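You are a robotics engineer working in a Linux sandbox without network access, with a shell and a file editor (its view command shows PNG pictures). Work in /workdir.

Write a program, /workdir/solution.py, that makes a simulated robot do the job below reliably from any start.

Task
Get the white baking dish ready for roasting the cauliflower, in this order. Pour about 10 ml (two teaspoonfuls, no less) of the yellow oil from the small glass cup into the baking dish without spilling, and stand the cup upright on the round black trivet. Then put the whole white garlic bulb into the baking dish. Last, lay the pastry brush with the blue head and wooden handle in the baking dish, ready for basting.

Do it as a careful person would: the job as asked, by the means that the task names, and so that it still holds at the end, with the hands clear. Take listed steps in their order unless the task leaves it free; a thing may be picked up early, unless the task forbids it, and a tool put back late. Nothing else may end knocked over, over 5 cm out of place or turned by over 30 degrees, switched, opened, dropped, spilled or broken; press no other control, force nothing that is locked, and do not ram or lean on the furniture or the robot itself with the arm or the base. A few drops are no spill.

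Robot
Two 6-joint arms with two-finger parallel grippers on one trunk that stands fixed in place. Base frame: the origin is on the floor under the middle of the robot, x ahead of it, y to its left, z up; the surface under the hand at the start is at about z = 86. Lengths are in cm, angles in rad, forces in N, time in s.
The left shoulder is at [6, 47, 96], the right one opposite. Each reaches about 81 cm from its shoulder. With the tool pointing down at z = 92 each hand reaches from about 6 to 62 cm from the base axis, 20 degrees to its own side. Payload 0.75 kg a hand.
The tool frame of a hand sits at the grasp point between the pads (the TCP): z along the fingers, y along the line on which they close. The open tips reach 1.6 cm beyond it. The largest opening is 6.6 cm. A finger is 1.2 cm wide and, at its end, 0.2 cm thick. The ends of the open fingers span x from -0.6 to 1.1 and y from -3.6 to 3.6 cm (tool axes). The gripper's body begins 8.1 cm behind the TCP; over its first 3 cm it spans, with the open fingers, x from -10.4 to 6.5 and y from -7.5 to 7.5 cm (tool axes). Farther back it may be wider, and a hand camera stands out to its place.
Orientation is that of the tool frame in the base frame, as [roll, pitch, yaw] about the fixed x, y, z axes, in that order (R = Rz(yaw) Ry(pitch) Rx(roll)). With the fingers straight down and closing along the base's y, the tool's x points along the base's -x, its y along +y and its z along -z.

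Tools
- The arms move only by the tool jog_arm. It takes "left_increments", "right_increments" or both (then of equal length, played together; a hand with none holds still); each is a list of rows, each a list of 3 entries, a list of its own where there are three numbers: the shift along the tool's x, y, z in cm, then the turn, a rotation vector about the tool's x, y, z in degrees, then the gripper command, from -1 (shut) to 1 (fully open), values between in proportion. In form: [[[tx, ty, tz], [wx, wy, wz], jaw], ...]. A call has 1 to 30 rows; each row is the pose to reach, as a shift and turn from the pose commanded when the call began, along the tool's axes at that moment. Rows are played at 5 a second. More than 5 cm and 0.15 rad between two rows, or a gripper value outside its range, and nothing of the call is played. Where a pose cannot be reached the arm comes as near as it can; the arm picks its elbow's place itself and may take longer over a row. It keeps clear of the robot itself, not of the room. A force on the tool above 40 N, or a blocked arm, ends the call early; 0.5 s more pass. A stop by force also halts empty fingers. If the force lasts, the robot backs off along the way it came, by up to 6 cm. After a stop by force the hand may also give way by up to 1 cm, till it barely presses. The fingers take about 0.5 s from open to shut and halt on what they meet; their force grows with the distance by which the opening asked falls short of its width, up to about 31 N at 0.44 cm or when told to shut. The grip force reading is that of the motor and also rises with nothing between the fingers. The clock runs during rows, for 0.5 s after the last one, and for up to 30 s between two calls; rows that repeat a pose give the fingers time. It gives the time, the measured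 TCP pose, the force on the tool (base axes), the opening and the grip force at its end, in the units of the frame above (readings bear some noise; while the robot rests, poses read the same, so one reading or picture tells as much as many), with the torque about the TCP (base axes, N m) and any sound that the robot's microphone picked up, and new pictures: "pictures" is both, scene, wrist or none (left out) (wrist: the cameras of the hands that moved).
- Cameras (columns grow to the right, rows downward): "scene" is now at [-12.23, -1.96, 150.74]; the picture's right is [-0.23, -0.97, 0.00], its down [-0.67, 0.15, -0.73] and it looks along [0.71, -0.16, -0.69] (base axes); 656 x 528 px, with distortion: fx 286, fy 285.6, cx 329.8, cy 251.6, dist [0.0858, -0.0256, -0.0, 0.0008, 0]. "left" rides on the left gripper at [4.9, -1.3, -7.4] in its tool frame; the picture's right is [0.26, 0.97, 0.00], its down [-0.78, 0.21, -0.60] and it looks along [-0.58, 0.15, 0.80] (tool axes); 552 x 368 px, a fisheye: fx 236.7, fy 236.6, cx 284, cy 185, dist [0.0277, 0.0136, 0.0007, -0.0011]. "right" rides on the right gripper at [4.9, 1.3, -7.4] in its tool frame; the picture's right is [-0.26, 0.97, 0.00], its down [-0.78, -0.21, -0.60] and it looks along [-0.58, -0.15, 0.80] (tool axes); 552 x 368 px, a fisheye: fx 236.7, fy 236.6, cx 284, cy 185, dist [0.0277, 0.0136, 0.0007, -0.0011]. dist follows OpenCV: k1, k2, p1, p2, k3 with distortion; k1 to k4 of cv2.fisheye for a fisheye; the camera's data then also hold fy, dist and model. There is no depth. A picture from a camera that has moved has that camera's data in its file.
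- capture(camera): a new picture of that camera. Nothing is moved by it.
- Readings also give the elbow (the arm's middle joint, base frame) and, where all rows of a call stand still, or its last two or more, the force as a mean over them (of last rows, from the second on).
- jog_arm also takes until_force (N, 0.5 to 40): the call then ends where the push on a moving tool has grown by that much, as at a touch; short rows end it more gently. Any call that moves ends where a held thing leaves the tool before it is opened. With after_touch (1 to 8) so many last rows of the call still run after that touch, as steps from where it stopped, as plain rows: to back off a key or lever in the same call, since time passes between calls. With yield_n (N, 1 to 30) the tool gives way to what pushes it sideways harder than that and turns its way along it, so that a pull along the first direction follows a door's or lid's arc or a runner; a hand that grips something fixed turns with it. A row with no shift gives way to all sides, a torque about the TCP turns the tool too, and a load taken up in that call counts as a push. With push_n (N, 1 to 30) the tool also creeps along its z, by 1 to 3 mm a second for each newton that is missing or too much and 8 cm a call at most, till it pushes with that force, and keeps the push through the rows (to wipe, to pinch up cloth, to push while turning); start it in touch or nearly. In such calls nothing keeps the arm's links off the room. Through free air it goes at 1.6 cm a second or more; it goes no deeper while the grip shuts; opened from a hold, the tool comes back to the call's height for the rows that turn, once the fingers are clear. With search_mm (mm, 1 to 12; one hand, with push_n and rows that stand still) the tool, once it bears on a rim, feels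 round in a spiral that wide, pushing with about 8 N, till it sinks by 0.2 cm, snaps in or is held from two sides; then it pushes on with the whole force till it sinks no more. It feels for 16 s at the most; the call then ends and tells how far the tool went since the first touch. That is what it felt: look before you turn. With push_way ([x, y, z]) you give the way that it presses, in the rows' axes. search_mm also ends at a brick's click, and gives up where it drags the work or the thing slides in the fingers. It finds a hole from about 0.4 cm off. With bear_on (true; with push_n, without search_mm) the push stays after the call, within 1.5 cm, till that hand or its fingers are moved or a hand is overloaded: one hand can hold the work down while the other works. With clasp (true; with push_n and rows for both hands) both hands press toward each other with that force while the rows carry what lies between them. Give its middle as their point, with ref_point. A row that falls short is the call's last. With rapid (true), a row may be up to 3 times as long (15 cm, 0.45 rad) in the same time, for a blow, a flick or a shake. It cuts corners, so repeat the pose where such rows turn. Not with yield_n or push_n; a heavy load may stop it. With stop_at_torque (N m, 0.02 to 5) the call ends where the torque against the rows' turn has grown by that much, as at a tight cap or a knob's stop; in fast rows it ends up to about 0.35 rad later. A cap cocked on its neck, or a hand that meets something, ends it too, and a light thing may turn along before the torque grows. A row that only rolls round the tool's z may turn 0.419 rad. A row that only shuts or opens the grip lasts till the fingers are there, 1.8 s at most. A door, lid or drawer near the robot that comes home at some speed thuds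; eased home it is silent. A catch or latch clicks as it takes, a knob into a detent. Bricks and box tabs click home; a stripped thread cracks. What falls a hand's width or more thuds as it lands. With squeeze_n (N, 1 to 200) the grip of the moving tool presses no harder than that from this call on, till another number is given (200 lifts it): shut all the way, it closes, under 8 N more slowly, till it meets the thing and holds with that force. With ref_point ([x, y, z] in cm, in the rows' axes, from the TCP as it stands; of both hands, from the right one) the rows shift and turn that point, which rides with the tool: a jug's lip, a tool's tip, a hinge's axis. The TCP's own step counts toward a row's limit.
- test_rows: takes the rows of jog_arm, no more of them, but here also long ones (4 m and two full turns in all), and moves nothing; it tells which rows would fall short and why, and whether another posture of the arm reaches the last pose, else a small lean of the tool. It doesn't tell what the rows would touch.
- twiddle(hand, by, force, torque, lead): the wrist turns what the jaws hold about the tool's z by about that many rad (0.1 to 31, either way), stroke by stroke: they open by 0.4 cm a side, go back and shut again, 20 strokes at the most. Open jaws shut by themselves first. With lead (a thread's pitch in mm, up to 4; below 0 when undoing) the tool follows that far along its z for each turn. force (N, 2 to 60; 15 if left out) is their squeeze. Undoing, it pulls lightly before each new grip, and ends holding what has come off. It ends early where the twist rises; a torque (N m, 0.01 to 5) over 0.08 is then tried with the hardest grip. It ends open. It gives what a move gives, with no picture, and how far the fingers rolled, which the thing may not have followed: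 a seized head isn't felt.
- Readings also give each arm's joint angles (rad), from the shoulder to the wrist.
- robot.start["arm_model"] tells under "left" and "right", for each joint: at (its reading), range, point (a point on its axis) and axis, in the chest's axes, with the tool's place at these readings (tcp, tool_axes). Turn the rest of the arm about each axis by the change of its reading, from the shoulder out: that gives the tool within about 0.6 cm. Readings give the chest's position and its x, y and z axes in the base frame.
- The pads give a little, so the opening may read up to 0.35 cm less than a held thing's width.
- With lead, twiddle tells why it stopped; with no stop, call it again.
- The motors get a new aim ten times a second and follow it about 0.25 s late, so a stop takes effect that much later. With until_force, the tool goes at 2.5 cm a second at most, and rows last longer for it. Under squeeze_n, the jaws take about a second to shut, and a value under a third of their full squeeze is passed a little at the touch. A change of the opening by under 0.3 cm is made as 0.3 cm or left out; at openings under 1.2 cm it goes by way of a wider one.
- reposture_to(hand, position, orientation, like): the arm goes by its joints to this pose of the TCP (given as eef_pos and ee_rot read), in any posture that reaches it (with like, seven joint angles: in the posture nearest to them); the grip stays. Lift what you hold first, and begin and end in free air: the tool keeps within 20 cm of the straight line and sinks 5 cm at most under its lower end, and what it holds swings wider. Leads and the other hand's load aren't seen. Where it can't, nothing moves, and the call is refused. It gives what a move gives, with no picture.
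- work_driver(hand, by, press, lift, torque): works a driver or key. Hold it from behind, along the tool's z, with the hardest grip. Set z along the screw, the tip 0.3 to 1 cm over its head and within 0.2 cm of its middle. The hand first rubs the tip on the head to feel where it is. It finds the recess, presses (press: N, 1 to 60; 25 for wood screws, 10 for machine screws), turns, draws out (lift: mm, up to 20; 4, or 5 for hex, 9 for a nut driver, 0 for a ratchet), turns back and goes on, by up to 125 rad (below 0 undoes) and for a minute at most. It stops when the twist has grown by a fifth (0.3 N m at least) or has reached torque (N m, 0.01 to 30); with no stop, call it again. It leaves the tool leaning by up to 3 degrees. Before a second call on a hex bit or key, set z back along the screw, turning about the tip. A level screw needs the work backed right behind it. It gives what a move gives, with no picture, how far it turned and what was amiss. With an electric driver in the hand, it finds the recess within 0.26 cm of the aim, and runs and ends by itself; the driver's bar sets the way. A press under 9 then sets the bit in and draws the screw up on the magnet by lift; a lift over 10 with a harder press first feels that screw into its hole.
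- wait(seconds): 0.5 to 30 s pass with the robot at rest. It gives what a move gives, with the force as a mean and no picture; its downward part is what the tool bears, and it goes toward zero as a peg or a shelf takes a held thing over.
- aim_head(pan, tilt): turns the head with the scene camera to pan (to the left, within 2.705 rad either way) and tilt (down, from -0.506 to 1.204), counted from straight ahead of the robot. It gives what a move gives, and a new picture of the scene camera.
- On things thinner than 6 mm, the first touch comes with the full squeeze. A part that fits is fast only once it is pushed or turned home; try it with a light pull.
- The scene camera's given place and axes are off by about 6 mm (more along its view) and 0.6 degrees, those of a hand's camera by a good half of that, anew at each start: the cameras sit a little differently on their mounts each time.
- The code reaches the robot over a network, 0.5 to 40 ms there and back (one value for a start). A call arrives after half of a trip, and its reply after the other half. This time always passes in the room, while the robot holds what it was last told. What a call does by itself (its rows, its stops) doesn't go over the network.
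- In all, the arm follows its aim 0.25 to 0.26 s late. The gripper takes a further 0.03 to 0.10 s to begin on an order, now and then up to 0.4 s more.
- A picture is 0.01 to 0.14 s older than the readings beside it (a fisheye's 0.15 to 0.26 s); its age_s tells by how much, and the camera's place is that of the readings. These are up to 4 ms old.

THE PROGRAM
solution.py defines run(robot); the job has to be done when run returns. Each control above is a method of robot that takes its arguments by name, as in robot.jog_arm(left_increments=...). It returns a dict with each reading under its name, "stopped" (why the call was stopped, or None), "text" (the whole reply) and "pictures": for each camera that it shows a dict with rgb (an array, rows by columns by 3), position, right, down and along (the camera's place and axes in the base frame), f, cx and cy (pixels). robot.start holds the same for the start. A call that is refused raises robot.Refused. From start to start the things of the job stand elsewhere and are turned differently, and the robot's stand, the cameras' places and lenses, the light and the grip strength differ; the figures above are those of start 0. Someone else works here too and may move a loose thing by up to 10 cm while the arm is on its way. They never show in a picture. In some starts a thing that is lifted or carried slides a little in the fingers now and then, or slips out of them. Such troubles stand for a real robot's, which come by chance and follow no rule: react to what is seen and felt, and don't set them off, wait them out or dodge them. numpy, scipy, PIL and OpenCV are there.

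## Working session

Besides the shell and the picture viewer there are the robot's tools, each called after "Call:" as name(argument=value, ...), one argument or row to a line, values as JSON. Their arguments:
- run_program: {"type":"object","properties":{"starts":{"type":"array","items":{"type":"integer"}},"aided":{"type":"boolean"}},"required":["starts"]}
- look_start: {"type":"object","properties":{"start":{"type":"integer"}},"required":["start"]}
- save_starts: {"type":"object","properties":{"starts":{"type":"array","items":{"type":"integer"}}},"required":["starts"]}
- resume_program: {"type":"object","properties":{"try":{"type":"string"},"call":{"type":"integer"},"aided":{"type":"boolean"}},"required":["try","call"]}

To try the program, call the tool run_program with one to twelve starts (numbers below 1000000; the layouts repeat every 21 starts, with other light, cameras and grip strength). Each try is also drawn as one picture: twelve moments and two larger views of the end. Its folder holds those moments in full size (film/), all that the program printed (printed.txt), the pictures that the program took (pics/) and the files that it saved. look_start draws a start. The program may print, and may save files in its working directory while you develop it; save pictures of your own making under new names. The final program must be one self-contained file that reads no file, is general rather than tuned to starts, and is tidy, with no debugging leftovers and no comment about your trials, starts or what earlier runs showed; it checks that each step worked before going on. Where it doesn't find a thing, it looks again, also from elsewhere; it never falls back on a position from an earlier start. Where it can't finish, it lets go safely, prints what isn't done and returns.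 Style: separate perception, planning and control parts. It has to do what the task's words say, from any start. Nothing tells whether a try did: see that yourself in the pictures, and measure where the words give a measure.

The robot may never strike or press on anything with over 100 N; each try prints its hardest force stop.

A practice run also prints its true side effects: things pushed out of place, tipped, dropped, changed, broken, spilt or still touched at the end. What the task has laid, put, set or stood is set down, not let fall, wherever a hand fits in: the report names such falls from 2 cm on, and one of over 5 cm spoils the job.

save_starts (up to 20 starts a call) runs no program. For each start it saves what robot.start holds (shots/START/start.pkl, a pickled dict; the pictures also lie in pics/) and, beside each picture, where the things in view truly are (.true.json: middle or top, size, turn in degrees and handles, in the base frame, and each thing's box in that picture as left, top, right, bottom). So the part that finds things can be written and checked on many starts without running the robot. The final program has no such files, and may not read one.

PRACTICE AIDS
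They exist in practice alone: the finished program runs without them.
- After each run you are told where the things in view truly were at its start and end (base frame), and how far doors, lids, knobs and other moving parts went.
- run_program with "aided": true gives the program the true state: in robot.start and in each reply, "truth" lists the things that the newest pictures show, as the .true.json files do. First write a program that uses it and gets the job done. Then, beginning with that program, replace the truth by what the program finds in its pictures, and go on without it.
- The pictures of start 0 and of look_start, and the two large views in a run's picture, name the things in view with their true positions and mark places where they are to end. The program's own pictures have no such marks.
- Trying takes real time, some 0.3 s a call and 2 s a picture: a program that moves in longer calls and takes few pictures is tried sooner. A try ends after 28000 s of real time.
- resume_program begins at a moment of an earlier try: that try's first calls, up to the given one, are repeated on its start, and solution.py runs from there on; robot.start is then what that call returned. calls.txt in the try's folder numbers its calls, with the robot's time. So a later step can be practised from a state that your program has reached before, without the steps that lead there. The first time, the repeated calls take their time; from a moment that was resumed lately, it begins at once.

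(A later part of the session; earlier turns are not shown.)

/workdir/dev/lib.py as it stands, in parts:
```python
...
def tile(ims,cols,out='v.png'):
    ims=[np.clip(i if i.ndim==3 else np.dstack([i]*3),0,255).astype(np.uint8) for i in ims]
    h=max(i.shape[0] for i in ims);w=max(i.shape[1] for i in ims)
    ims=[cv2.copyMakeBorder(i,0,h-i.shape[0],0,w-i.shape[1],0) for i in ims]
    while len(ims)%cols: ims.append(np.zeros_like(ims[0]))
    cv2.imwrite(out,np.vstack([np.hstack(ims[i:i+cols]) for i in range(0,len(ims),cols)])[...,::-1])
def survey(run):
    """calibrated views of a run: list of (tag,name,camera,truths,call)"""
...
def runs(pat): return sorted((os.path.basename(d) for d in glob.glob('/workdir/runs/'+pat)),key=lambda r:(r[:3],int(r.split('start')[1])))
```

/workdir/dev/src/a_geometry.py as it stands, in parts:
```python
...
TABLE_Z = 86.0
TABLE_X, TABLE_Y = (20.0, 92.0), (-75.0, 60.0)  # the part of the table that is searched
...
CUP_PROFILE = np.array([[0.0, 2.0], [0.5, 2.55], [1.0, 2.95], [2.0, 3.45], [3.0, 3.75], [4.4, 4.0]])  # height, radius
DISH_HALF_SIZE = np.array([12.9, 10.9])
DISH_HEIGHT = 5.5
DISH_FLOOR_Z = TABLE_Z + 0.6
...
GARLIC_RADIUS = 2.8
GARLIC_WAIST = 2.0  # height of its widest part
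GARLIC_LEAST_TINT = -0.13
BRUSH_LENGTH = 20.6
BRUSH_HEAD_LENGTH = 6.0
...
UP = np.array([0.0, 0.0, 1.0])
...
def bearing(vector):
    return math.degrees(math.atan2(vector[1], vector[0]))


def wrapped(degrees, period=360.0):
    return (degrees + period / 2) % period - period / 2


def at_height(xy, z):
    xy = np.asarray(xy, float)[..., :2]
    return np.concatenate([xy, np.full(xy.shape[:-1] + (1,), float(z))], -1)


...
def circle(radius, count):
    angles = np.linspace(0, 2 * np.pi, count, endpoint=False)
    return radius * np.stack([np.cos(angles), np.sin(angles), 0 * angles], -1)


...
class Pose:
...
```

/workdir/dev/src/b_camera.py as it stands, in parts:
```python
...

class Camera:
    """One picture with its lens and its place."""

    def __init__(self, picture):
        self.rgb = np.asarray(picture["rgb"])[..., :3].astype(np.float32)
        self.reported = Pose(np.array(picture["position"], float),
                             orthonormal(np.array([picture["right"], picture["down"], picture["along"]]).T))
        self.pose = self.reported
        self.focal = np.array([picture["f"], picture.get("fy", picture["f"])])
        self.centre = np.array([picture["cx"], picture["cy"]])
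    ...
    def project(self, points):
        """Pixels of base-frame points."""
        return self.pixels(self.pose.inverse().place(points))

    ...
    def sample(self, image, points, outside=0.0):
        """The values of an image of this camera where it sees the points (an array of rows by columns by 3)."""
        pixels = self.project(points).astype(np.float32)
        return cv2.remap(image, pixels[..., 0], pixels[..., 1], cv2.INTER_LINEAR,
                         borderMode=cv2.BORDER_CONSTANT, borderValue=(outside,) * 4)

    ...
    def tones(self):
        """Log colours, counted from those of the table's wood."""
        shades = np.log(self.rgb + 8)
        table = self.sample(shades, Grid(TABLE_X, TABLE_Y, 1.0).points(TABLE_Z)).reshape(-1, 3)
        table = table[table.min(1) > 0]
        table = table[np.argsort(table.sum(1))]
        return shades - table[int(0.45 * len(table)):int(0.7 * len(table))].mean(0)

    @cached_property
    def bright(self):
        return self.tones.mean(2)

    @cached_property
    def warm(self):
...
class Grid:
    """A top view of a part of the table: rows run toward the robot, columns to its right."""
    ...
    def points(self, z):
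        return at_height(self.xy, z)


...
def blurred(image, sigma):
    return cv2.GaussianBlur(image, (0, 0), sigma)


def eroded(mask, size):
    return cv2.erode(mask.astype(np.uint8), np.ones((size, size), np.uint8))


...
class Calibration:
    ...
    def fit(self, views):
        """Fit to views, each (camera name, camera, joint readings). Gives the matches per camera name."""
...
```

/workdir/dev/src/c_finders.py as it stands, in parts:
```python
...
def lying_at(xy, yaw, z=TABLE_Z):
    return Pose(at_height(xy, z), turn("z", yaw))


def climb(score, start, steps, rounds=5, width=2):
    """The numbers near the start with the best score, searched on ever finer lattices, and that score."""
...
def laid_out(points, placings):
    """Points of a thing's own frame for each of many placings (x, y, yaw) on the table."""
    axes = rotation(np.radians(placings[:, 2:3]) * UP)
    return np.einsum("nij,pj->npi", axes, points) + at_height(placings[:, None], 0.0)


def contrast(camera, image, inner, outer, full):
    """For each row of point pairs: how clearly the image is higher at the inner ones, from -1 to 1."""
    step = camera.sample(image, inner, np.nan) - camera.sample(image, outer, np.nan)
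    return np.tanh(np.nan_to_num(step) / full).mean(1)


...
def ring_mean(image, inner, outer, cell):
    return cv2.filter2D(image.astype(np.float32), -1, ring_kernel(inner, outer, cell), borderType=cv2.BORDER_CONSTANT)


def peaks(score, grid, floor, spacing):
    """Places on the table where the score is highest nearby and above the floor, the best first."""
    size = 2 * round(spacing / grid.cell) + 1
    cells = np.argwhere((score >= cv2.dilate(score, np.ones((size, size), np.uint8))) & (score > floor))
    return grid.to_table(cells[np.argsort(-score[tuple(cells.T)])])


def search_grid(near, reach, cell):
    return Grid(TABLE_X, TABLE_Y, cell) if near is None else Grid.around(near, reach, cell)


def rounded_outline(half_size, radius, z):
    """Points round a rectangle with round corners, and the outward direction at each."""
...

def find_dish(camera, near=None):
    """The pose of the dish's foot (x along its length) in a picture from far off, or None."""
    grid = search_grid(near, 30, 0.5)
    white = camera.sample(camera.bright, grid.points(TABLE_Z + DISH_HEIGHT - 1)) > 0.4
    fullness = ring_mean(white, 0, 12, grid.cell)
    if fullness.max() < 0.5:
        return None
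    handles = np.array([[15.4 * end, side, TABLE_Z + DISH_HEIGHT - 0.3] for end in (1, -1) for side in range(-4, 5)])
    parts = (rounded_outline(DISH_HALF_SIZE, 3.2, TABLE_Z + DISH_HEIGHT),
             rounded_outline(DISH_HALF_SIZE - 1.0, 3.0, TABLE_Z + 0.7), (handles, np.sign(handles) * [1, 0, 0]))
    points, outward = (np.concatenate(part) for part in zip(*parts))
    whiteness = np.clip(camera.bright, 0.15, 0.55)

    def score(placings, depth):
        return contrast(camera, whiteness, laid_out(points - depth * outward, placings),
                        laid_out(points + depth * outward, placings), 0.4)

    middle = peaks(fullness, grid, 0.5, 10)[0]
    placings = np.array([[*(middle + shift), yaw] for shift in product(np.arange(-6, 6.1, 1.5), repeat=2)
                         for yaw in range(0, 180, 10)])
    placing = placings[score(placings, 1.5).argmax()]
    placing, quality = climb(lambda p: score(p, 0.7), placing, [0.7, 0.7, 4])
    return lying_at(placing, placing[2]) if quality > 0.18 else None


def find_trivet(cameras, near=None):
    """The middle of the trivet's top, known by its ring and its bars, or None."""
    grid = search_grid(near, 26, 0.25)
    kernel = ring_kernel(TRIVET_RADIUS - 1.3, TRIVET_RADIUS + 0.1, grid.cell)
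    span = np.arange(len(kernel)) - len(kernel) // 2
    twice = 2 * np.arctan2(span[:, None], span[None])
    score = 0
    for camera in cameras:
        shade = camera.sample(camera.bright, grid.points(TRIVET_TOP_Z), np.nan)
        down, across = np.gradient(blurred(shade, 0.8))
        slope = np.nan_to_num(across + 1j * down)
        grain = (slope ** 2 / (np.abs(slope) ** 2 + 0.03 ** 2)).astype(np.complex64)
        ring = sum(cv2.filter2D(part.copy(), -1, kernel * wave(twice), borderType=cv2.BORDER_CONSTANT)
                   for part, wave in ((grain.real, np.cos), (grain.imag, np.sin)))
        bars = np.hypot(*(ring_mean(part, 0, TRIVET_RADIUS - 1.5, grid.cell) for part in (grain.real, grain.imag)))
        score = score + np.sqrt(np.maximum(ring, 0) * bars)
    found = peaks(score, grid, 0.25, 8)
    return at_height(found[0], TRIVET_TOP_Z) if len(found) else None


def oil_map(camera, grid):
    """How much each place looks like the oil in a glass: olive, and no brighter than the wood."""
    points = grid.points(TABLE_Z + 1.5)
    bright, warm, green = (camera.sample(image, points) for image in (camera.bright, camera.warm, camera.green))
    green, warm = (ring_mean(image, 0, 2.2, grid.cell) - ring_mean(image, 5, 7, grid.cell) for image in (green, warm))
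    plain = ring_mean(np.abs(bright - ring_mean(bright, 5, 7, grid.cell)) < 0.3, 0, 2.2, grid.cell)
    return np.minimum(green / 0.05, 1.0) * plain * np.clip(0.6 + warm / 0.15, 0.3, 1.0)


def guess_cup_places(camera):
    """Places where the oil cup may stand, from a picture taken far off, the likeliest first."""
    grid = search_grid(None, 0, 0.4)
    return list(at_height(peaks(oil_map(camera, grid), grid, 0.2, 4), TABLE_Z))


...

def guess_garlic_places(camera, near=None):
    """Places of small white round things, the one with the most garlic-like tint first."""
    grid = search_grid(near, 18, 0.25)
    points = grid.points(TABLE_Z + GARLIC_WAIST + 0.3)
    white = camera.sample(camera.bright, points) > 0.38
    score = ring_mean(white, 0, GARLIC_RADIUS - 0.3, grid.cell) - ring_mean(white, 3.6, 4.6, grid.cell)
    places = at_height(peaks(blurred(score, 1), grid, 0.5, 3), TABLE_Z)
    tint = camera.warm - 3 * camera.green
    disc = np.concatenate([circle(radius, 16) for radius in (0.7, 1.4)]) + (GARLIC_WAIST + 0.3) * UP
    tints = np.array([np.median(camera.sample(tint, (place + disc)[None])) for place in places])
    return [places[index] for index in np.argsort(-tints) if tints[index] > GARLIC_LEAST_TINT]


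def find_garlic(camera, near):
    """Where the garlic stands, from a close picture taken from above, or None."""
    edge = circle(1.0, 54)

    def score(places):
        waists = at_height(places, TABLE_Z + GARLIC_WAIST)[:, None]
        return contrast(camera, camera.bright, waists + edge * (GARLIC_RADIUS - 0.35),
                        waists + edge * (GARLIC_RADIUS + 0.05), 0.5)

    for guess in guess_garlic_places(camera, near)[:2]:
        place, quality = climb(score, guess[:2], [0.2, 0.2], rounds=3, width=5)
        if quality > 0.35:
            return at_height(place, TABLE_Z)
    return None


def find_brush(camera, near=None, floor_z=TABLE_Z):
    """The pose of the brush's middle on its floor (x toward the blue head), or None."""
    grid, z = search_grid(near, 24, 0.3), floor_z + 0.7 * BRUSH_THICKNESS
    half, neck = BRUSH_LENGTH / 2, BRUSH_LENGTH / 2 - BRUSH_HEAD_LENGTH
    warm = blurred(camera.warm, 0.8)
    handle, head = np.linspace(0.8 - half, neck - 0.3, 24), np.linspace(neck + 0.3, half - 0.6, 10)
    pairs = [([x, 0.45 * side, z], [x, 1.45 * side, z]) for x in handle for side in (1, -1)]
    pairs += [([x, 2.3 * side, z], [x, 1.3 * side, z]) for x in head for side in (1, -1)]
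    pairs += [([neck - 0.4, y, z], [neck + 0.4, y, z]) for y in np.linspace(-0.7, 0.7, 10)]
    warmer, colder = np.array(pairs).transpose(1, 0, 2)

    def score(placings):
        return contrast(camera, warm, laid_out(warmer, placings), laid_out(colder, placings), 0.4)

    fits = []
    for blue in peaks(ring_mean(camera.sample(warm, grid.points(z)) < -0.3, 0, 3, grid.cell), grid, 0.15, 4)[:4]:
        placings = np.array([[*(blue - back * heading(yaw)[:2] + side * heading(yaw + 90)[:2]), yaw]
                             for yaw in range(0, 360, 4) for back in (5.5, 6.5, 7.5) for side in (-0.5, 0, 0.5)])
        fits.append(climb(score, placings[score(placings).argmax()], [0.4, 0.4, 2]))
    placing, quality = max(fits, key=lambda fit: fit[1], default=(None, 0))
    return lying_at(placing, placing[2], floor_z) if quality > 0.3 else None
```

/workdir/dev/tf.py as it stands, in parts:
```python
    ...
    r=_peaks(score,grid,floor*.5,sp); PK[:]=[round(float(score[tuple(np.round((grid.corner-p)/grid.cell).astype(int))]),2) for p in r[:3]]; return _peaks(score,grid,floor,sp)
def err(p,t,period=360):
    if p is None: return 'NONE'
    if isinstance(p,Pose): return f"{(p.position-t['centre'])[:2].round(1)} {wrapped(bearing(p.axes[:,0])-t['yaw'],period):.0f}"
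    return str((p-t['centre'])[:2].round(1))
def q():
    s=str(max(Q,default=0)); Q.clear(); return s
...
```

```bash
cd /workdir/dev; cat > t.py <<'E'
from lib import *
ims=[]
for run in runs('014_*'):
    V=survey(run); o=[]
    T=V[-1][3]; d=np.array(T['baking dish']['centre']); 
    for t,n,c,_,_ in V:
        s=c.sample(c.rgb.mean(2),(at_height(d,86.6)+circle(3,24))[None]); s=s[s>0]
        if n!='left' and len(s)>20 and np.median(s)>80: o.append((t[:6]+n[0],int(np.median(s)),int(np.exp((np.log(c.rgb+8)-c.tones)[0,0].mean())-8)))
        if t in('garlic_hi','garlic_lo') and run[9:] in ('5','7','10','0'):
            ims.append(cv2.resize(c.rgb,None,fx=.7,fy=.7))
            g=np.array(T['garlic bulb']['centre']); disc=(at_height(g,88.3)+np.r_[circle(.7,16),circle(1.4,16)])[None]
            print(run,t,[round(float(np.median(c.sample(i,disc))),2) for i in (c.bright,c.warm,c.green)])
    print(run,o)
tile(ims,4)
E
python t.py
```

```text
014_start0 garlic_hi [0.84, -0.02, 0.01]
014_start0 garlic_lo [0.81, -0.02, 0.01]
014_start0 [('cals', 252, 105), ('calr', 220, 84), ('trivets', 252, 103), ('dishr', 223, 83), ('dishs', 251, 95), ('brush_s', 251, 105)]
014_start1 [('cals', 233, 102), ('calr', 254, 119), ('calr', 254, 104), ('trivets', 244, 99), ('garlicr', 254, 101), ('dishr', 254, 106), ('dishs', 242, 94), ('brush_s', 234, 101)]
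014_start3 [('cals', 248, 103), ('calr', 254, 108), ('trivets', 250, 100), ('garlicr', 253, 93), ('dishr', 254, 106), ('dishs', 247, 94), ('brush_s', 249, 103)]
014_start4 [('cals', 223, 97), ('trivets', 224, 94), ('garlicr', 242, 99), ('dishr', 232, 87), ('dishs', 221, 89), ('brush_s', 223, 96)]
014_start5 garlic_hi [0.73, -0.0, 0.01]
014_start5 garlic_lo [0.67, 0.01, 0.01]
014_start5 [('cals', 246, 107), ('calr', 246, 92), ('calr', 246, 106), ('trivets', 249, 104), ('dishr', 247, 101), ('dishs', 247, 97), ('brush_s', 248, 107)]
014_start7 garlic_hi [0.9, -0.08, 0.02]
014_start7 garlic_lo [0.85, -0.1, 0.02]
014_start7 [('cals', 216, 97), ('calr', 250, 103), ('calr', 252, 107), ('trivets', 225, 96), ('garlicr', 249, 97), ('garlicr', 210, 104), ('dishr', 251, 101), ('dishs', 233, 91), ('brush_s', 214, 97)]
014_start8 [('cals', 238, 105), ('calr', 229, 97), ('trivets', 252, 103), ('dishr', 240, 95), ('dishs', 250, 97), ('brush_s', 240, 104)]
014_start9 [('cals', 225, 105), ('calr', 253, 99), ('calr', 251, 96), ('trivets', 252, 103), ('dishr', 232, 86), ('dishs', 248, 98), ('brush_s', 226, 105)]
014_start10 garlic_hi [0.89, -0.01, 0.02]
014_start10 garlic_lo [0.87, -0.01, 0.01]
014_start10 [('cals', 252, 107), ('calr', 86, 87), ('calr', 253, 93), ('trivets', 252, 104), ('garlicr', 127, 83), ('garlicr', 86, 90), ('dishr', 239, 91), ('dishs', 251, 95), ('brush_s', 252, 106)]
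014_start11 [('cals', 247, 111), ('calr', 87, 130), ('trivetr', 91, 118), ('trivets', 246, 108), ('garlicr', 254, 134), ('garlicr', 254, 130)]
```

View /workdir/dev/v.png

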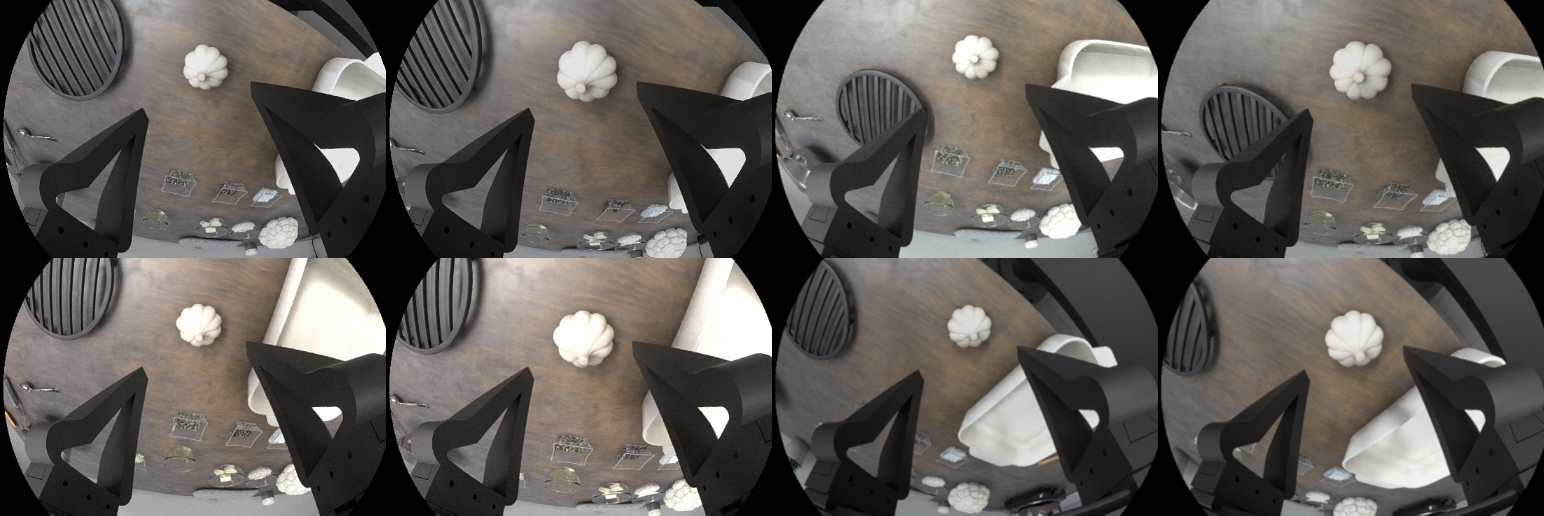

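```bash
cd /workdir/dev; python - <<'E'
import re
def sub(f,a,b):
    s=open(f).read(); assert s.count(a)==1,(f,a,s.count(a)); open(f,'w').write(s.replace(a,b))
sub('src/b_camera.py',"""        shades = np.log(self.rgb + 8)
        table = self.sample(shades, Grid(TABLE_X, TABLE_Y, 1.0).points(TABLE_Z)).reshape(-1, 3)
        table = table[table.min(1) > 0]
        table = table[np.argsort(table.sum(1))]
        return shades - table[int(0.45 * len(table)):int(0.7 * len(table))].mean(0)
""","""        shades = np.log(self.rgb + 8)
        table = self.sample(shades, Grid(TABLE_X, TABLE_Y, 1.0).points(TABLE_Z)).reshape(-1, 3)
        table = table[np.argsort(table.sum(1))]
        table = table[min(np.searchsorted(table.mean(1), math.log(BLACK + 8)), len(table) - 10):]
        return shades - table[int(0.35 * len(table)):int(0.6 * len(table))].mean(0)

    @cached_property
    def black(self):
        \"\"\"The pixels on and beside black things, such as the robot itself.\"\"\"
        return eroded(blurred(self.rgb.max(2), 1.0) > BLACK, 5) == 0
""")
sub('src/b_camera.py',"class Camera:\n","BLACK = 58.0\n\n\nclass Camera:\n")
sub('src/a_geometry.py',"GARLIC_LEAST_TINT = -0.13\n","")
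s=open('src/c_finders.py').read()
a=s.index('def guess_garlic_places'); b=s.index('def find_brush')
s=s[:a]+'''def guess_garlic_places(camera, near=None):
    """Places of small white round things, the one with the most garlic-like tint first."""
    grid = search_grid(near, 16, 0.25)
    white = np.clip(camera.sample(camera.bright, grid.points(TABLE_Z + GARLIC_WAIST + 0.3)), 0.1, 0.7)
    score = ring_mean(white, 0, GARLIC_RADIUS - 0.3, grid.cell) - ring_mean(white, 3.4, 4.4, grid.cell)
    places = at_height(peaks(blurred(score, 1), grid, 0.25, 3), TABLE_Z)
    tint = camera.warm - 3 * camera.green
    disc = np.concatenate([circle(radius, 16) for radius in (0.7, 1.4)]) + (GARLIC_WAIST + 0.3) * UP
    return sorted(places, key=lambda place: -np.median(camera.sample(tint, (place + disc)[None])))


def find_garlic(camera, near):
    """Where the garlic stands, from a close picture taken from above, or None."""
    edge = circle(1.0, 54)

    def score(places):
        waists = at_height(places, TABLE_Z + GARLIC_WAIST)[:, None]
        return contrast(camera, camera.bright, waists + edge * (GARLIC_RADIUS - 0.35),
                        waists + edge * (GARLIC_RADIUS + 0.05), 0.5)

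    for guess in guess_garlic_places(camera, near)[:3]:
        place, quality = climb(score, guess[:2], [0.2, 0.2], rounds=3, width=5)
        if quality > 0.35:
            return at_height(place, TABLE_Z)
    return None


'''+s[b:]
s=s.replace("    whiteness = np.clip(camera.bright, 0.15, 0.55)\n","    whiteness = np.where(camera.black, np.nan, np.clip(camera.bright, 0.15, 0.55))\n")
open('src/c_finders.py','w').write(s)
s=open('tf.py').read()
s=s.replace("from lib import *\n","from lib import *\nimport lib\n").replace("def err(","lib.climb=climb; lib.peaks=peaks\ndef err(")
open('tf.py','w').write(s)
E
python tf.py '014_*'
```

```text
start0 dish [-0.5  0.7] 0 0.36 triv [-0.2  0.3] [0.62, 0.31, 0.28] cup [-0.4  0.9] [1.0, 1.0, 0.3] gar [-0.4  0.1] [15.9 20.8] [12.6 37.8] [ 42.9 -34.6] [45.2 30.1] [46.4 17.8] [40.6 -8.4] [23.2 25.4] br [-0.1 -0.3] 1 0.54 0.3 
      cup_near [ 0.   0.4 -0.2] 0.56 cup_pre [-0.3  0.3 -0.2] 0.72 g [-0.2  0.4] 0.79 g [-0.2  0.2] 0.81 b [ 0.5 -0.3] -1 0.78 b [ 0.2 -0. ] -0 0.74 dish [-0.5  0.6] 0 0.3 t [-0.2  0. ] [0.51, 0.17] t [-0.2  0.5] [0.61, 0.21]
start1 dish [ 0.2 -0.5] -2 0.32 triv [-0.2 -0. ] [0.59, 0.28, 0.28] cup [0.1 0.5] [1.0, 1.0, 1.0] gar [-0.5 -0.1] [ 38.3 -28.6] [11.5 39.8] [-0.7 15.1] [41.  36.1] [ 5.3 14.8] [51.3 49.1] [51.3 54.8] [41.6 24.1] [36.6 -2.1] [19.  31.4] br [ 0.6 -0.2] 1 0.64 0.2 
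      cup_near [-0.1 -0.1 -0.1] 0.56 cup_pre [-0.1 -0.1 -0. ] 0.72 g [-0.2  0. ] 0.76 g [-0.1 -0. ] 0.76 b [ 0.7 -0.2] -1 0.78 b [0.6 0. ] -1 0.74 dish [3.  4.5] 87 0.2 t [ 0.  -0.5] [0.39, 0.23] t [-0.2  0. ] [0.59, 0.22]
start3 dish [ 0.2 -0.2] -2 0.32 triv [0.  0.4] [0.63, 0.3, 0.28] cup [0.5 1.1] [1.0, 1.0, 1.0] gar [0.  0.1] [12.5 25.9] [10.8 46.2] [ 39.  -28.4] [ 6.5 20.9] [ 0.3 20.4] [41.6 36.4] [51.3 49.4] [42.8 24.4] [51.3 55.6] [37.  -1.9] [19.3 31.6] br [0.2 0.3] 0 0.71 0.2 
      cup_near [ 0.1  0.4 -0. ] 0.57 cup_pre [ 0.1  0.3 -0.1] 0.71 g [0.1 0.3] 0.75 g [0.2 0.2] 0.74 b [0.3 0.3] -0 0.78 b [0.3 0.3] 0 0.75 dish [0.3 0.2] 3 0.24 t [0.2 0.2] [0.57, 0.25] t [0.  0.5] [0.62, 0.18]
start4 dish [-0.2 -1.1] -1 0.3 triv [-0.8 -0.9] [0.65, 0.37, 0.28] cup [ 0.3 -0.9] [1.0, 1.0, 1.0] gar [-0.8 -0.7] [14.  19.6] [12. 37.] [ 40.  -38.2] [43.7 26.3] [53.7 46.6] [44.7 14.3] [ 38.4 -12.2] [21.7 21.6] br [-0.1 -0.9] -1 0.56 0.2 
      cup_near [-0.5 -1.1 -0. ] 0.59 cup_pre [-0.5 -1.  -0. ] 0.72 g [-0.5 -0.6] 0.77 g [-0.6 -0.6] 0.78 b [ 0.6 -0.8] -1 0.77 b [ 0.4 -0.8] -2 0.76 dish [-0.9  1.8] -2 0.23 t [-0.5 -1. ] [0.5, 0.17] t [-0.8 -0.8] [0.61, 0.2]
start5 dish [-0.2 -0.3] 0 0.36 triv [-0.7 -0. ] [0.63, 0.32, 0.27] cup [-0.7 -0.9] [0.99, 0.32, 0.31] gar [-0.7 -0.1] [ 5.  38.1] [ 37.3 -36.6] [ 3.5 10.6] [ 9.3 13.1] [40.6 27.8] [41.3 15.8] [ 35.6 -10.1] [18.8 23.6] br [-0.1 -0.1] -0 0.52 0.2 
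      cup_near [-0.4  0.1 -0.3] 0.56 cup_pre [-0.5  0.  -0.2] 0.71 g [-0.7 -0.1] 0.75 g [-0.6 -0.1] 0.77 b [ 0.4 -0.1] -0 0.77 b [ 0.3 -0. ] 1 0.73 dish [-0.4  0. ] -1 0.31 t [-0.5  0. ] [0.58, 0.22] t [-0.8  0. ] [0.62, 0.2]
start7 dish [-0.2 -0.2] 1 0.26 triv [0.5 0.5] [0.64, 0.34, 0.28] cup [-0.6  0.6] [1.0, 1.0, 1.0] gar [0.1 0.1] [ 9.6 28.4] [ 38.9 -34.4] [40.6 30.6] [42.2 18.6] [36.6 -7.6] [18.9 25.6] br [-0.1  0.4] 1 0.7 0.2 
      cup_near [ 0.2  0.7 -0.3] 0.6 cup_pre [ 0.2  0.6 -0.2] 0.72 g [0.2 0.4] 0.79 g [0.2 0.2] 0.77 b [-0.2  0.3] 0 0.76 b [-0.1  0.5] -0 0.75 dish [-0.1 -0.4] 0 0.19 t [0.5 0.2] [0.56, 0.16] t [0.5 0.5] [0.64, 0.19]
start8 dish [0.6 0.4] 0 0.31 triv [ 0.5 -0. ] [0.63, 0.31, 0.28] cup [ 0.9 -0.3] [1.0, 1.0, 1.0] gar [ 0.4 -0.3] [46.6 29. ] [ 44.2 -36. ] [16.2 26.7] [56.2 41.4] [56.2 48.2] [47.9 17. ] [42.2 -9.6] [24.6 24.2] br [ 0.7 -0.1] -0 0.63 0.2 
      cup_near [ 0.7 -0.1 -0. ] 0.56 cup_pre [ 0.7 -0.1  0.1] 0.71 g [ 0.5 -0.1] 0.76 g [ 0.6 -0.1] 0.74 b [1. 0.] -0 0.74 b [1. 0.] 0 0.72 dish [0.6 0.3] 0 0.27 t [0.5 0. ] [0.58, 0.15] t [0.5 0. ] [0.63, 0.23]
start9 dish [ 0.5 -0.2] -1 0.3 triv [-0.5 -0.8] [0.62, 0.29, 0.29] cup [ 1.2 -0.6] [1.0, 1.0, 1.0] gar [-0.2 -0.7] [-5.  26.6] [16.2 23.8] [46.  29.8] [55.2 41.6] [55.2 49. ] [ 42.  -35.4] [47.  17.6] [40.5 -8.7] [23.5 25.3] br [ 1.1 -0.6] -0 0.67 0.2 
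      cup_near [ 0.2 -1.3  0. ] 0.58 cup_pre [-0.  -1.4 -0.2] 0.71 g [ 0.  -0.4] 0.78 g [ 0.1 -0.5] 0.78 b [ 1.4 -0.9] -1 0.82 b [ 1.3 -1. ] 1 0.79 dish [-0.1 -0.2] -1 0.27 t [ 0.  -0.8] [0.55, 0.15] t [-0.5 -0.5] [0.63, 0.22]
start10 dish [-0.1 -0.5] 0 0.3 triv [0.1 0.1] [0.61, 0.39, 0.28] cup [0.4 0.5] [0.98, 0.98, 0.98] gar [-0.2  0.1] [17.3 28.6] [ 46.3 -43.9] [-3.9 29.1] [17.3 11.1] [49.  20.8] [49.8  8.8] [58.8 40.6] [ 44.6 -17.6] [26.8 16.1] br [ 0.  -0.1] -0 0.61 0.2 
      cup_near [ 0.1  0.1 -0.2] 0.59 cup_pre [ 0.1  0.1 -0.1] 0.71 g [0. 0.] 0.77 g [ 0.1 -0.1] 0.76 b [0.1 0.1] 0 0.76 b [0.3 0.1] 1 0.74 dish [-0.5 -0.4] -2 0.26 t [0.2 0. ] [0.58, 0.17] t [-0.  0.] [0.6, 0.18]
start11 dish [-0.6 -0.5] -0 0.3 triv [-0.6  0. ] [0.61, 0.37, 0.27] cup [-0.8  1. ] [0.99, 0.29, 0.28] gar [-0.9 -0.1] [21.8 14.2] [15.3  9.4] [9.3 9.4] [48.  26.9] [21.3 34.6] [ 45.  -37.4] [49.6 14.9] [ 43.6 -11.8] [26.6 22.2] br [ 0.  -0.1] 1 0.71 0.2 
      cup_near [-0.5  0.  -0.1] 0.59 cup_pre [-0.6 -0.  -0. ] 0.73 g [-0.8 -0. ] 0.71 g [-0.7 -0.1] 0.73 t [-0.5 -0.2] [0.36, 0.16] t [-0.5  0. ] [0.61, 0.19]
```

```bash
cd /workdir/dev; cat > t.py <<'E'
from lib import *
ims=[]
for run in ['014_start1','014_start7','014_start4']:
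    V=survey(run); D={}
    for t,n,c,T,_ in V: D.setdefault((t,n),(c,T))
    c,T=D['dish','scene']; t=T['baking dish']; P=lying_at(t['centre'],t['yaw'],0); u=c.project(np.array(t['centre'])).astype(int)
    im=cv2.resize(c.rgb,None,fx=3,fy=3,interpolation=cv2.INTER_CUBIC); P=find_dish(D['cal','scene'][0]); P=Pose(at_height(P.position,0),P.axes)
    for pts in (rounded_outline(DISH_HALF_SIZE, 3.2, TABLE_Z + DISH_HEIGHT)[0],rounded_outline(DISH_HALF_SIZE - 1.0, 3.0, TABLE_Z + 0.7)[0]):
        for p in c.project(P.place(pts)): cv2.circle(im,tuple(int(x*3+1) for x in p),1,(255,0,0),-1)
    ims.append(im[u[1]*3-240:u[1]*3+240,u[0]*3-250:u[0]*3+250])
    ims.append(cv2.resize((c.black*255).astype(np.uint8),None,fx=3,fy=3)[u[1]*3-240:u[1]*3+240,u[0]*3-250:u[0]*3+250])
tile(ims[::2]+ims[1::2],3)
E
python t.py
```

```text
(no output)
```

View /workdir/dev/v.png

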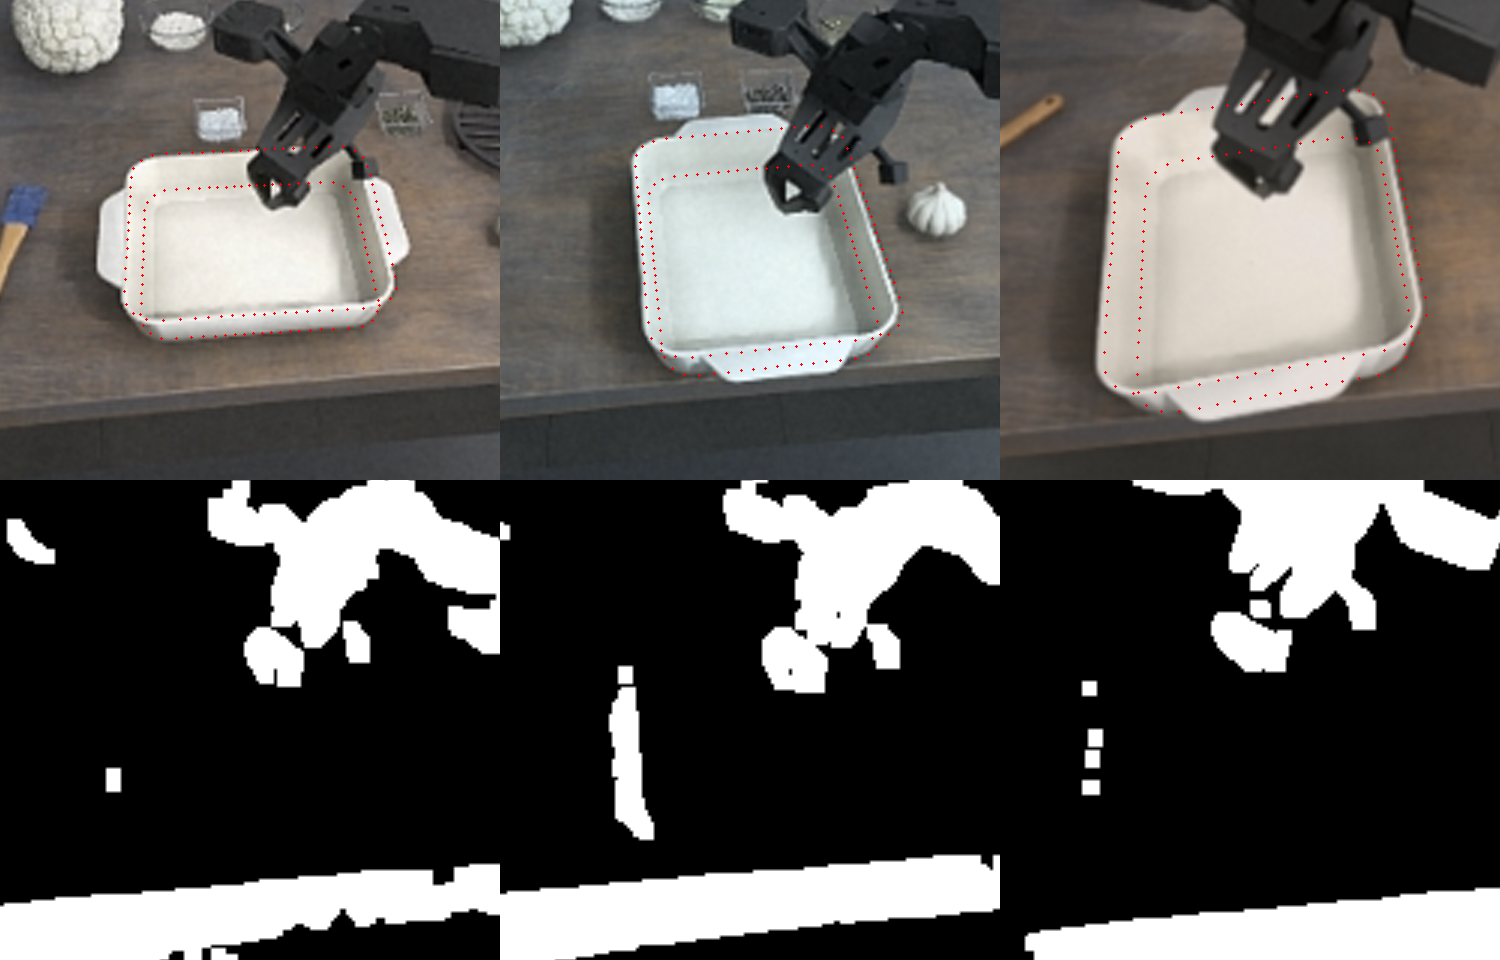

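```bash
cd /workdir/dev; cat > t.py <<'E'
from lib import *
from scipy.optimize import minimize
C=[]
for run in runs('014_*'):
    V=survey(run); c=V[0][2]; P=find_dish(c); C.append((c,np.r_[P.position[:2],bearing(P.axes[:,0])]))
def model(p):
    handles=np.array([[p[5]*end,side,TABLE_Z+DISH_HEIGHT-0.3] for end in (1,-1) for side in range(-4,5)])
    parts=(rounded_outline(p[:2],p[2],TABLE_Z+DISH_HEIGHT),rounded_outline(p[:2]-p[3],p[4],TABLE_Z+0.7),(handles,np.sign(handles)*[1,0,0]))
    return (np.concatenate(x) for x in zip(*parts))
W=[np.clip(c.bright,.15,.55) for c,_ in C]
def f(p,refit=False):
    pts,out=model(p); s=0
    for (c,pl),w in zip(C,W):
        sc=lambda P: contrast(c,w,laid_out(pts-.3*out,P),laid_out(pts+.3*out,P),.4)
        if refit: pl[:]=climb(sc,pl,[.2,.2,1],3)[0]
        s+=sc(pl[None])[0]
    return -s/len(C)
p=np.array([12.9,10.9,3.2,1.0,3.0,15.4])
for i in range(4):
    print(f(p,True),p); p=minimize(f,p,method='Powell',options=dict(maxfev=300)).x
print(p)
for run,(c,pl) in zip(runs('014_*'),C):
    T=survey(run)[-1][3]['baking dish']; print(pl[:2]-T['centre'][:2],wrapped(pl[2]-T['yaw'],180),T.get('size'))
E
python t.py
```

```text
-0.28423986 [12.9 10.9  3.2  1.   3.  15.4]
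-0.30515873 [13.13 10.97  3.7   1.22  3.09 15.58]
-0.33134985 [13.18 10.97  3.83 -0.23  0.11 15.58]
-0.3327431 [13.17 10.99  3.82 -0.21 -0.05 15.59]
[13.17 10.99  3.82 -0.21 -0.05 15.59]
[-0.08  0.17] 0.0 [31.0, 22.0, 5.5]
[ 0.07 -0.04] -0.25 [31.0, 22.0, 5.5]
[0.19 0.19] -0.5 [31.0, 22.0, 5.5]
[ 0.03 -0.74] -0.75 [31.0, 22.0, 5.5]
[-0.02 -0.02] -0.5 [31.0, 22.0, 5.5]
[0.08 0.07] 1.75 [31.0, 22.0, 5.5]
[0.76 0.11] 0.75 [31.0, 22.0, 5.5]
[ 0.57 -0.56] -0.5 [31.0, 22.0, 5.5]
[ 0.19 -0.06] -0.25 [31.0, 22.0, 5.5]
[-0.51  0.02] 0.0 [31.0, 22.0, 5.5]/workdir/dev/src/c_finders.py:60: RuntimeWarning: invalid value encountered in divide
  outward = (far - core) / np.linalg.norm(far - core, axis=1, keepdims=True)
```

```bash
cd /workdir/dev; python - <<'E'
s=open('src/c_finders.py').read()
a=s.index('def find_dish'); b=s.index('def find_trivet')
s=s[:a]+'''def find_dish(camera, near=None):
    """The pose of the dish's foot (x along its length) in a picture from far off, or None."""
    grid, rim_z = search_grid(near, 30, 0.5), TABLE_Z + DISH_HEIGHT
    fullness = ring_mean(camera.sample(camera.bright, grid.points(rim_z - 1)) > 0.4, 0, 12, grid.cell)
    if fullness.max() < 0.4:
        return None
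    handles = np.array([[DISH_HALF_SPAN * end, side, rim_z - 0.3] for end in (1, -1) for side in range(-4, 5)])
    parts = (rounded_outline(DISH_HALF_SIZE, 3.8, rim_z), rounded_outline(DISH_HALF_SIZE - 1.3, 3.1, TABLE_Z + 0.7),
             (handles, np.sign(handles) * [1, 0, 0]))
    points, outward = (np.concatenate(part) for part in zip(*parts))
    whiteness = np.clip(camera.bright, 0.15, 0.55)
    wood = (np.abs(camera.bright) < 0.25).astype(np.float32)

    def score(placings, depth):
        inner, outer = (laid_out(points + way * depth * outward, placings) for way in (-1, 1))
        return contrast(camera, whiteness, inner, outer, 0.4) - camera.sample(wood, inner).mean(1)

    middle, fits = peaks(fullness, grid, 0.39, 10)[0], []
    for yaws in (range(0, 60, 10), range(60, 120, 10), range(120, 180, 10)):
        placings = np.array([[*(middle + shift), yaw] for shift in product(np.arange(-7.5, 7.6, 1.5), repeat=2)
                             for yaw in yaws])
        fits.append(climb(lambda p: score(p, 0.6), placings[score(placings, 1.5).argmax()], [0.7, 0.7, 4]))
    placing, quality = max(fits, key=lambda fit: fit[1])
    return lying_at(placing, placing[2]) if quality > 0.15 else None


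'''+s[b:]
s=s.replace("return np.minimum(green / 0.05, 1.0) * plain","return np.tanh(green / 0.04) * plain")
open('src/c_finders.py','w').write(s)
s=open('src/a_geometry.py').read()
s=s.replace("DISH_HALF_SIZE = np.array([12.9, 10.9])\n","DISH_HALF_SIZE = np.array([13.1, 11.0])\nDISH_HALF_SPAN = 15.5  # with its handles\n")
open('src/a_geometry.py','w').write(s)
E
cat > t.py <<'E'
from tf import *
for run in runs('014_*'):
    V=survey(run); T=V[-1][3]['baking dish']
    t=time.time(); print(run,[(err(find_dish(c),T,180),q()) for t,n,c,_,_ in V if n=='scene'],round(time.time()-t,1), [err(g,V[-1][3]['glass oil cup']) for g in guess_cup_places(V[0][2])[:3]],PK)
E
python t.py
```

```text
014_start0 [('[-0.3  0.1] 0', '0.31'), ('[-0.3  0.3] -0', '0.31'), ('[-0.2 -0.1] -2', '0.25'), ('[-0.2  0.2] -0', '0.31')] 0.8 ['[-0.8  0.5]', '[-4.4 -9.1]', '[-20.4   5.7]'] [0.85, 0.29, 0.27]
014_start1 [('[ 0.2 -0.1] -2', '0.3'), ('[ 0.2 -0.1] -2', '0.32'), ('[ 0.1 -0.1] -2', '0.22'), ('[0.2 0.1] -2', '0.28')] 0.7 ['[-1.1  0.1]', '[-2.3 -9.9]', '[-17.9   4.5]'] [0.88, 0.31, 0.29]
014_start3 [('[ 0.1 -0.1] -1', '0.33'), ('[ 0.1 -0.1] -1', '0.33'), ('[0. 0.] -2', '0.23'), ('[ 0.1 -0.1] -1', '0.32')] 0.7 ['[-0.3  0.3]', '[  1.7 -11.7]', '[ 7.3 15.1]'] [0.88, 0.32, 0.28]
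014_start4 [('[-0.2 -1. ] 0', '0.3'), ('[-0.2 -1. ] 0', '0.3'), ('[-0.2 -1.1] -1', '0.21'), ('[-0.1 -1. ] 0', '0.29')] 0.7 ['[-0.9 -0.9]', '[-16.9   3.5]', '[  3.5 -11.3]'] [0.88, 0.28, 0.28]
014_start5 [('[-0.1 -0.2] -2', '0.37'), ('[-0. -0.] -1', '0.38'), ('[-0.2 -0.1] -0', '0.3'), ('[-0.1 -0.1] -2', '0.37')] 0.7 ['[-1.1 -0.5]', '[-25.5  15.5]', '[-17.5   2.7]'] [0.87, 0.36, 0.33]
014_start7 [('[0.  0.3] -1', '0.27'), ('[0.  0.3] -1', '0.29'), ('[-0.2  0.3] 0', '0.22'), ('[-0.2  0.4] 0', '0.26')] 0.7 ['[-0.6  0.6]', '[-13.   3.]', '[  4.6 -11.8]'] [0.88, 0.29, 0.29]
014_start8 [('[0.9 0.3] 0', '0.24'), ('[0.9 0.3] 1', '0.27'), ('[ 0.6 -0.2] -1', '0.19'), ('[ 0.6 -0.2] -1', '0.22')] 0.7 ['[0.5 0.1]', '[  2.1 -13.9]', '[-14.3  -0.7]'] [0.89, 0.34, 0.29]
014_start9 [('[ 0.8 -0.3] -1', '0.24'), ('[ 0.6 -0.4] -2', '0.27'), ('[ 0.4 -0.3] -2', '0.18'), ('[ 0.4 -0.2] -1', '0.23')] 0.7 ['[ 0.4 -0.6]', '[-32.    3.8]', '[-49.6   6.2]'] [0.88, 0.3, 0.29]
014_start10 [('[-0. -0.] 0', '0.29'), ('[ 0. -0.] 0', '0.29'), ('[-0.2  0.1] 1', '0.21'), ('[-0.1  0. ] 2', '0.28')] 0.7 ['[-0.4  0.5]', '[-10.8   5.3]', '[10.  -9.1]'] [0.84, 0.32, 0.29]
014_start11 [('[-0.6 -0.4] -0', '0.29'), ('[-0.5 -0.4] -0', '0.3')] 0.3 ['[-1.6  0.2]', '[-11.6   1.4]', '[-20.   12.2]'] [0.86, 0.31, 0.29]
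```

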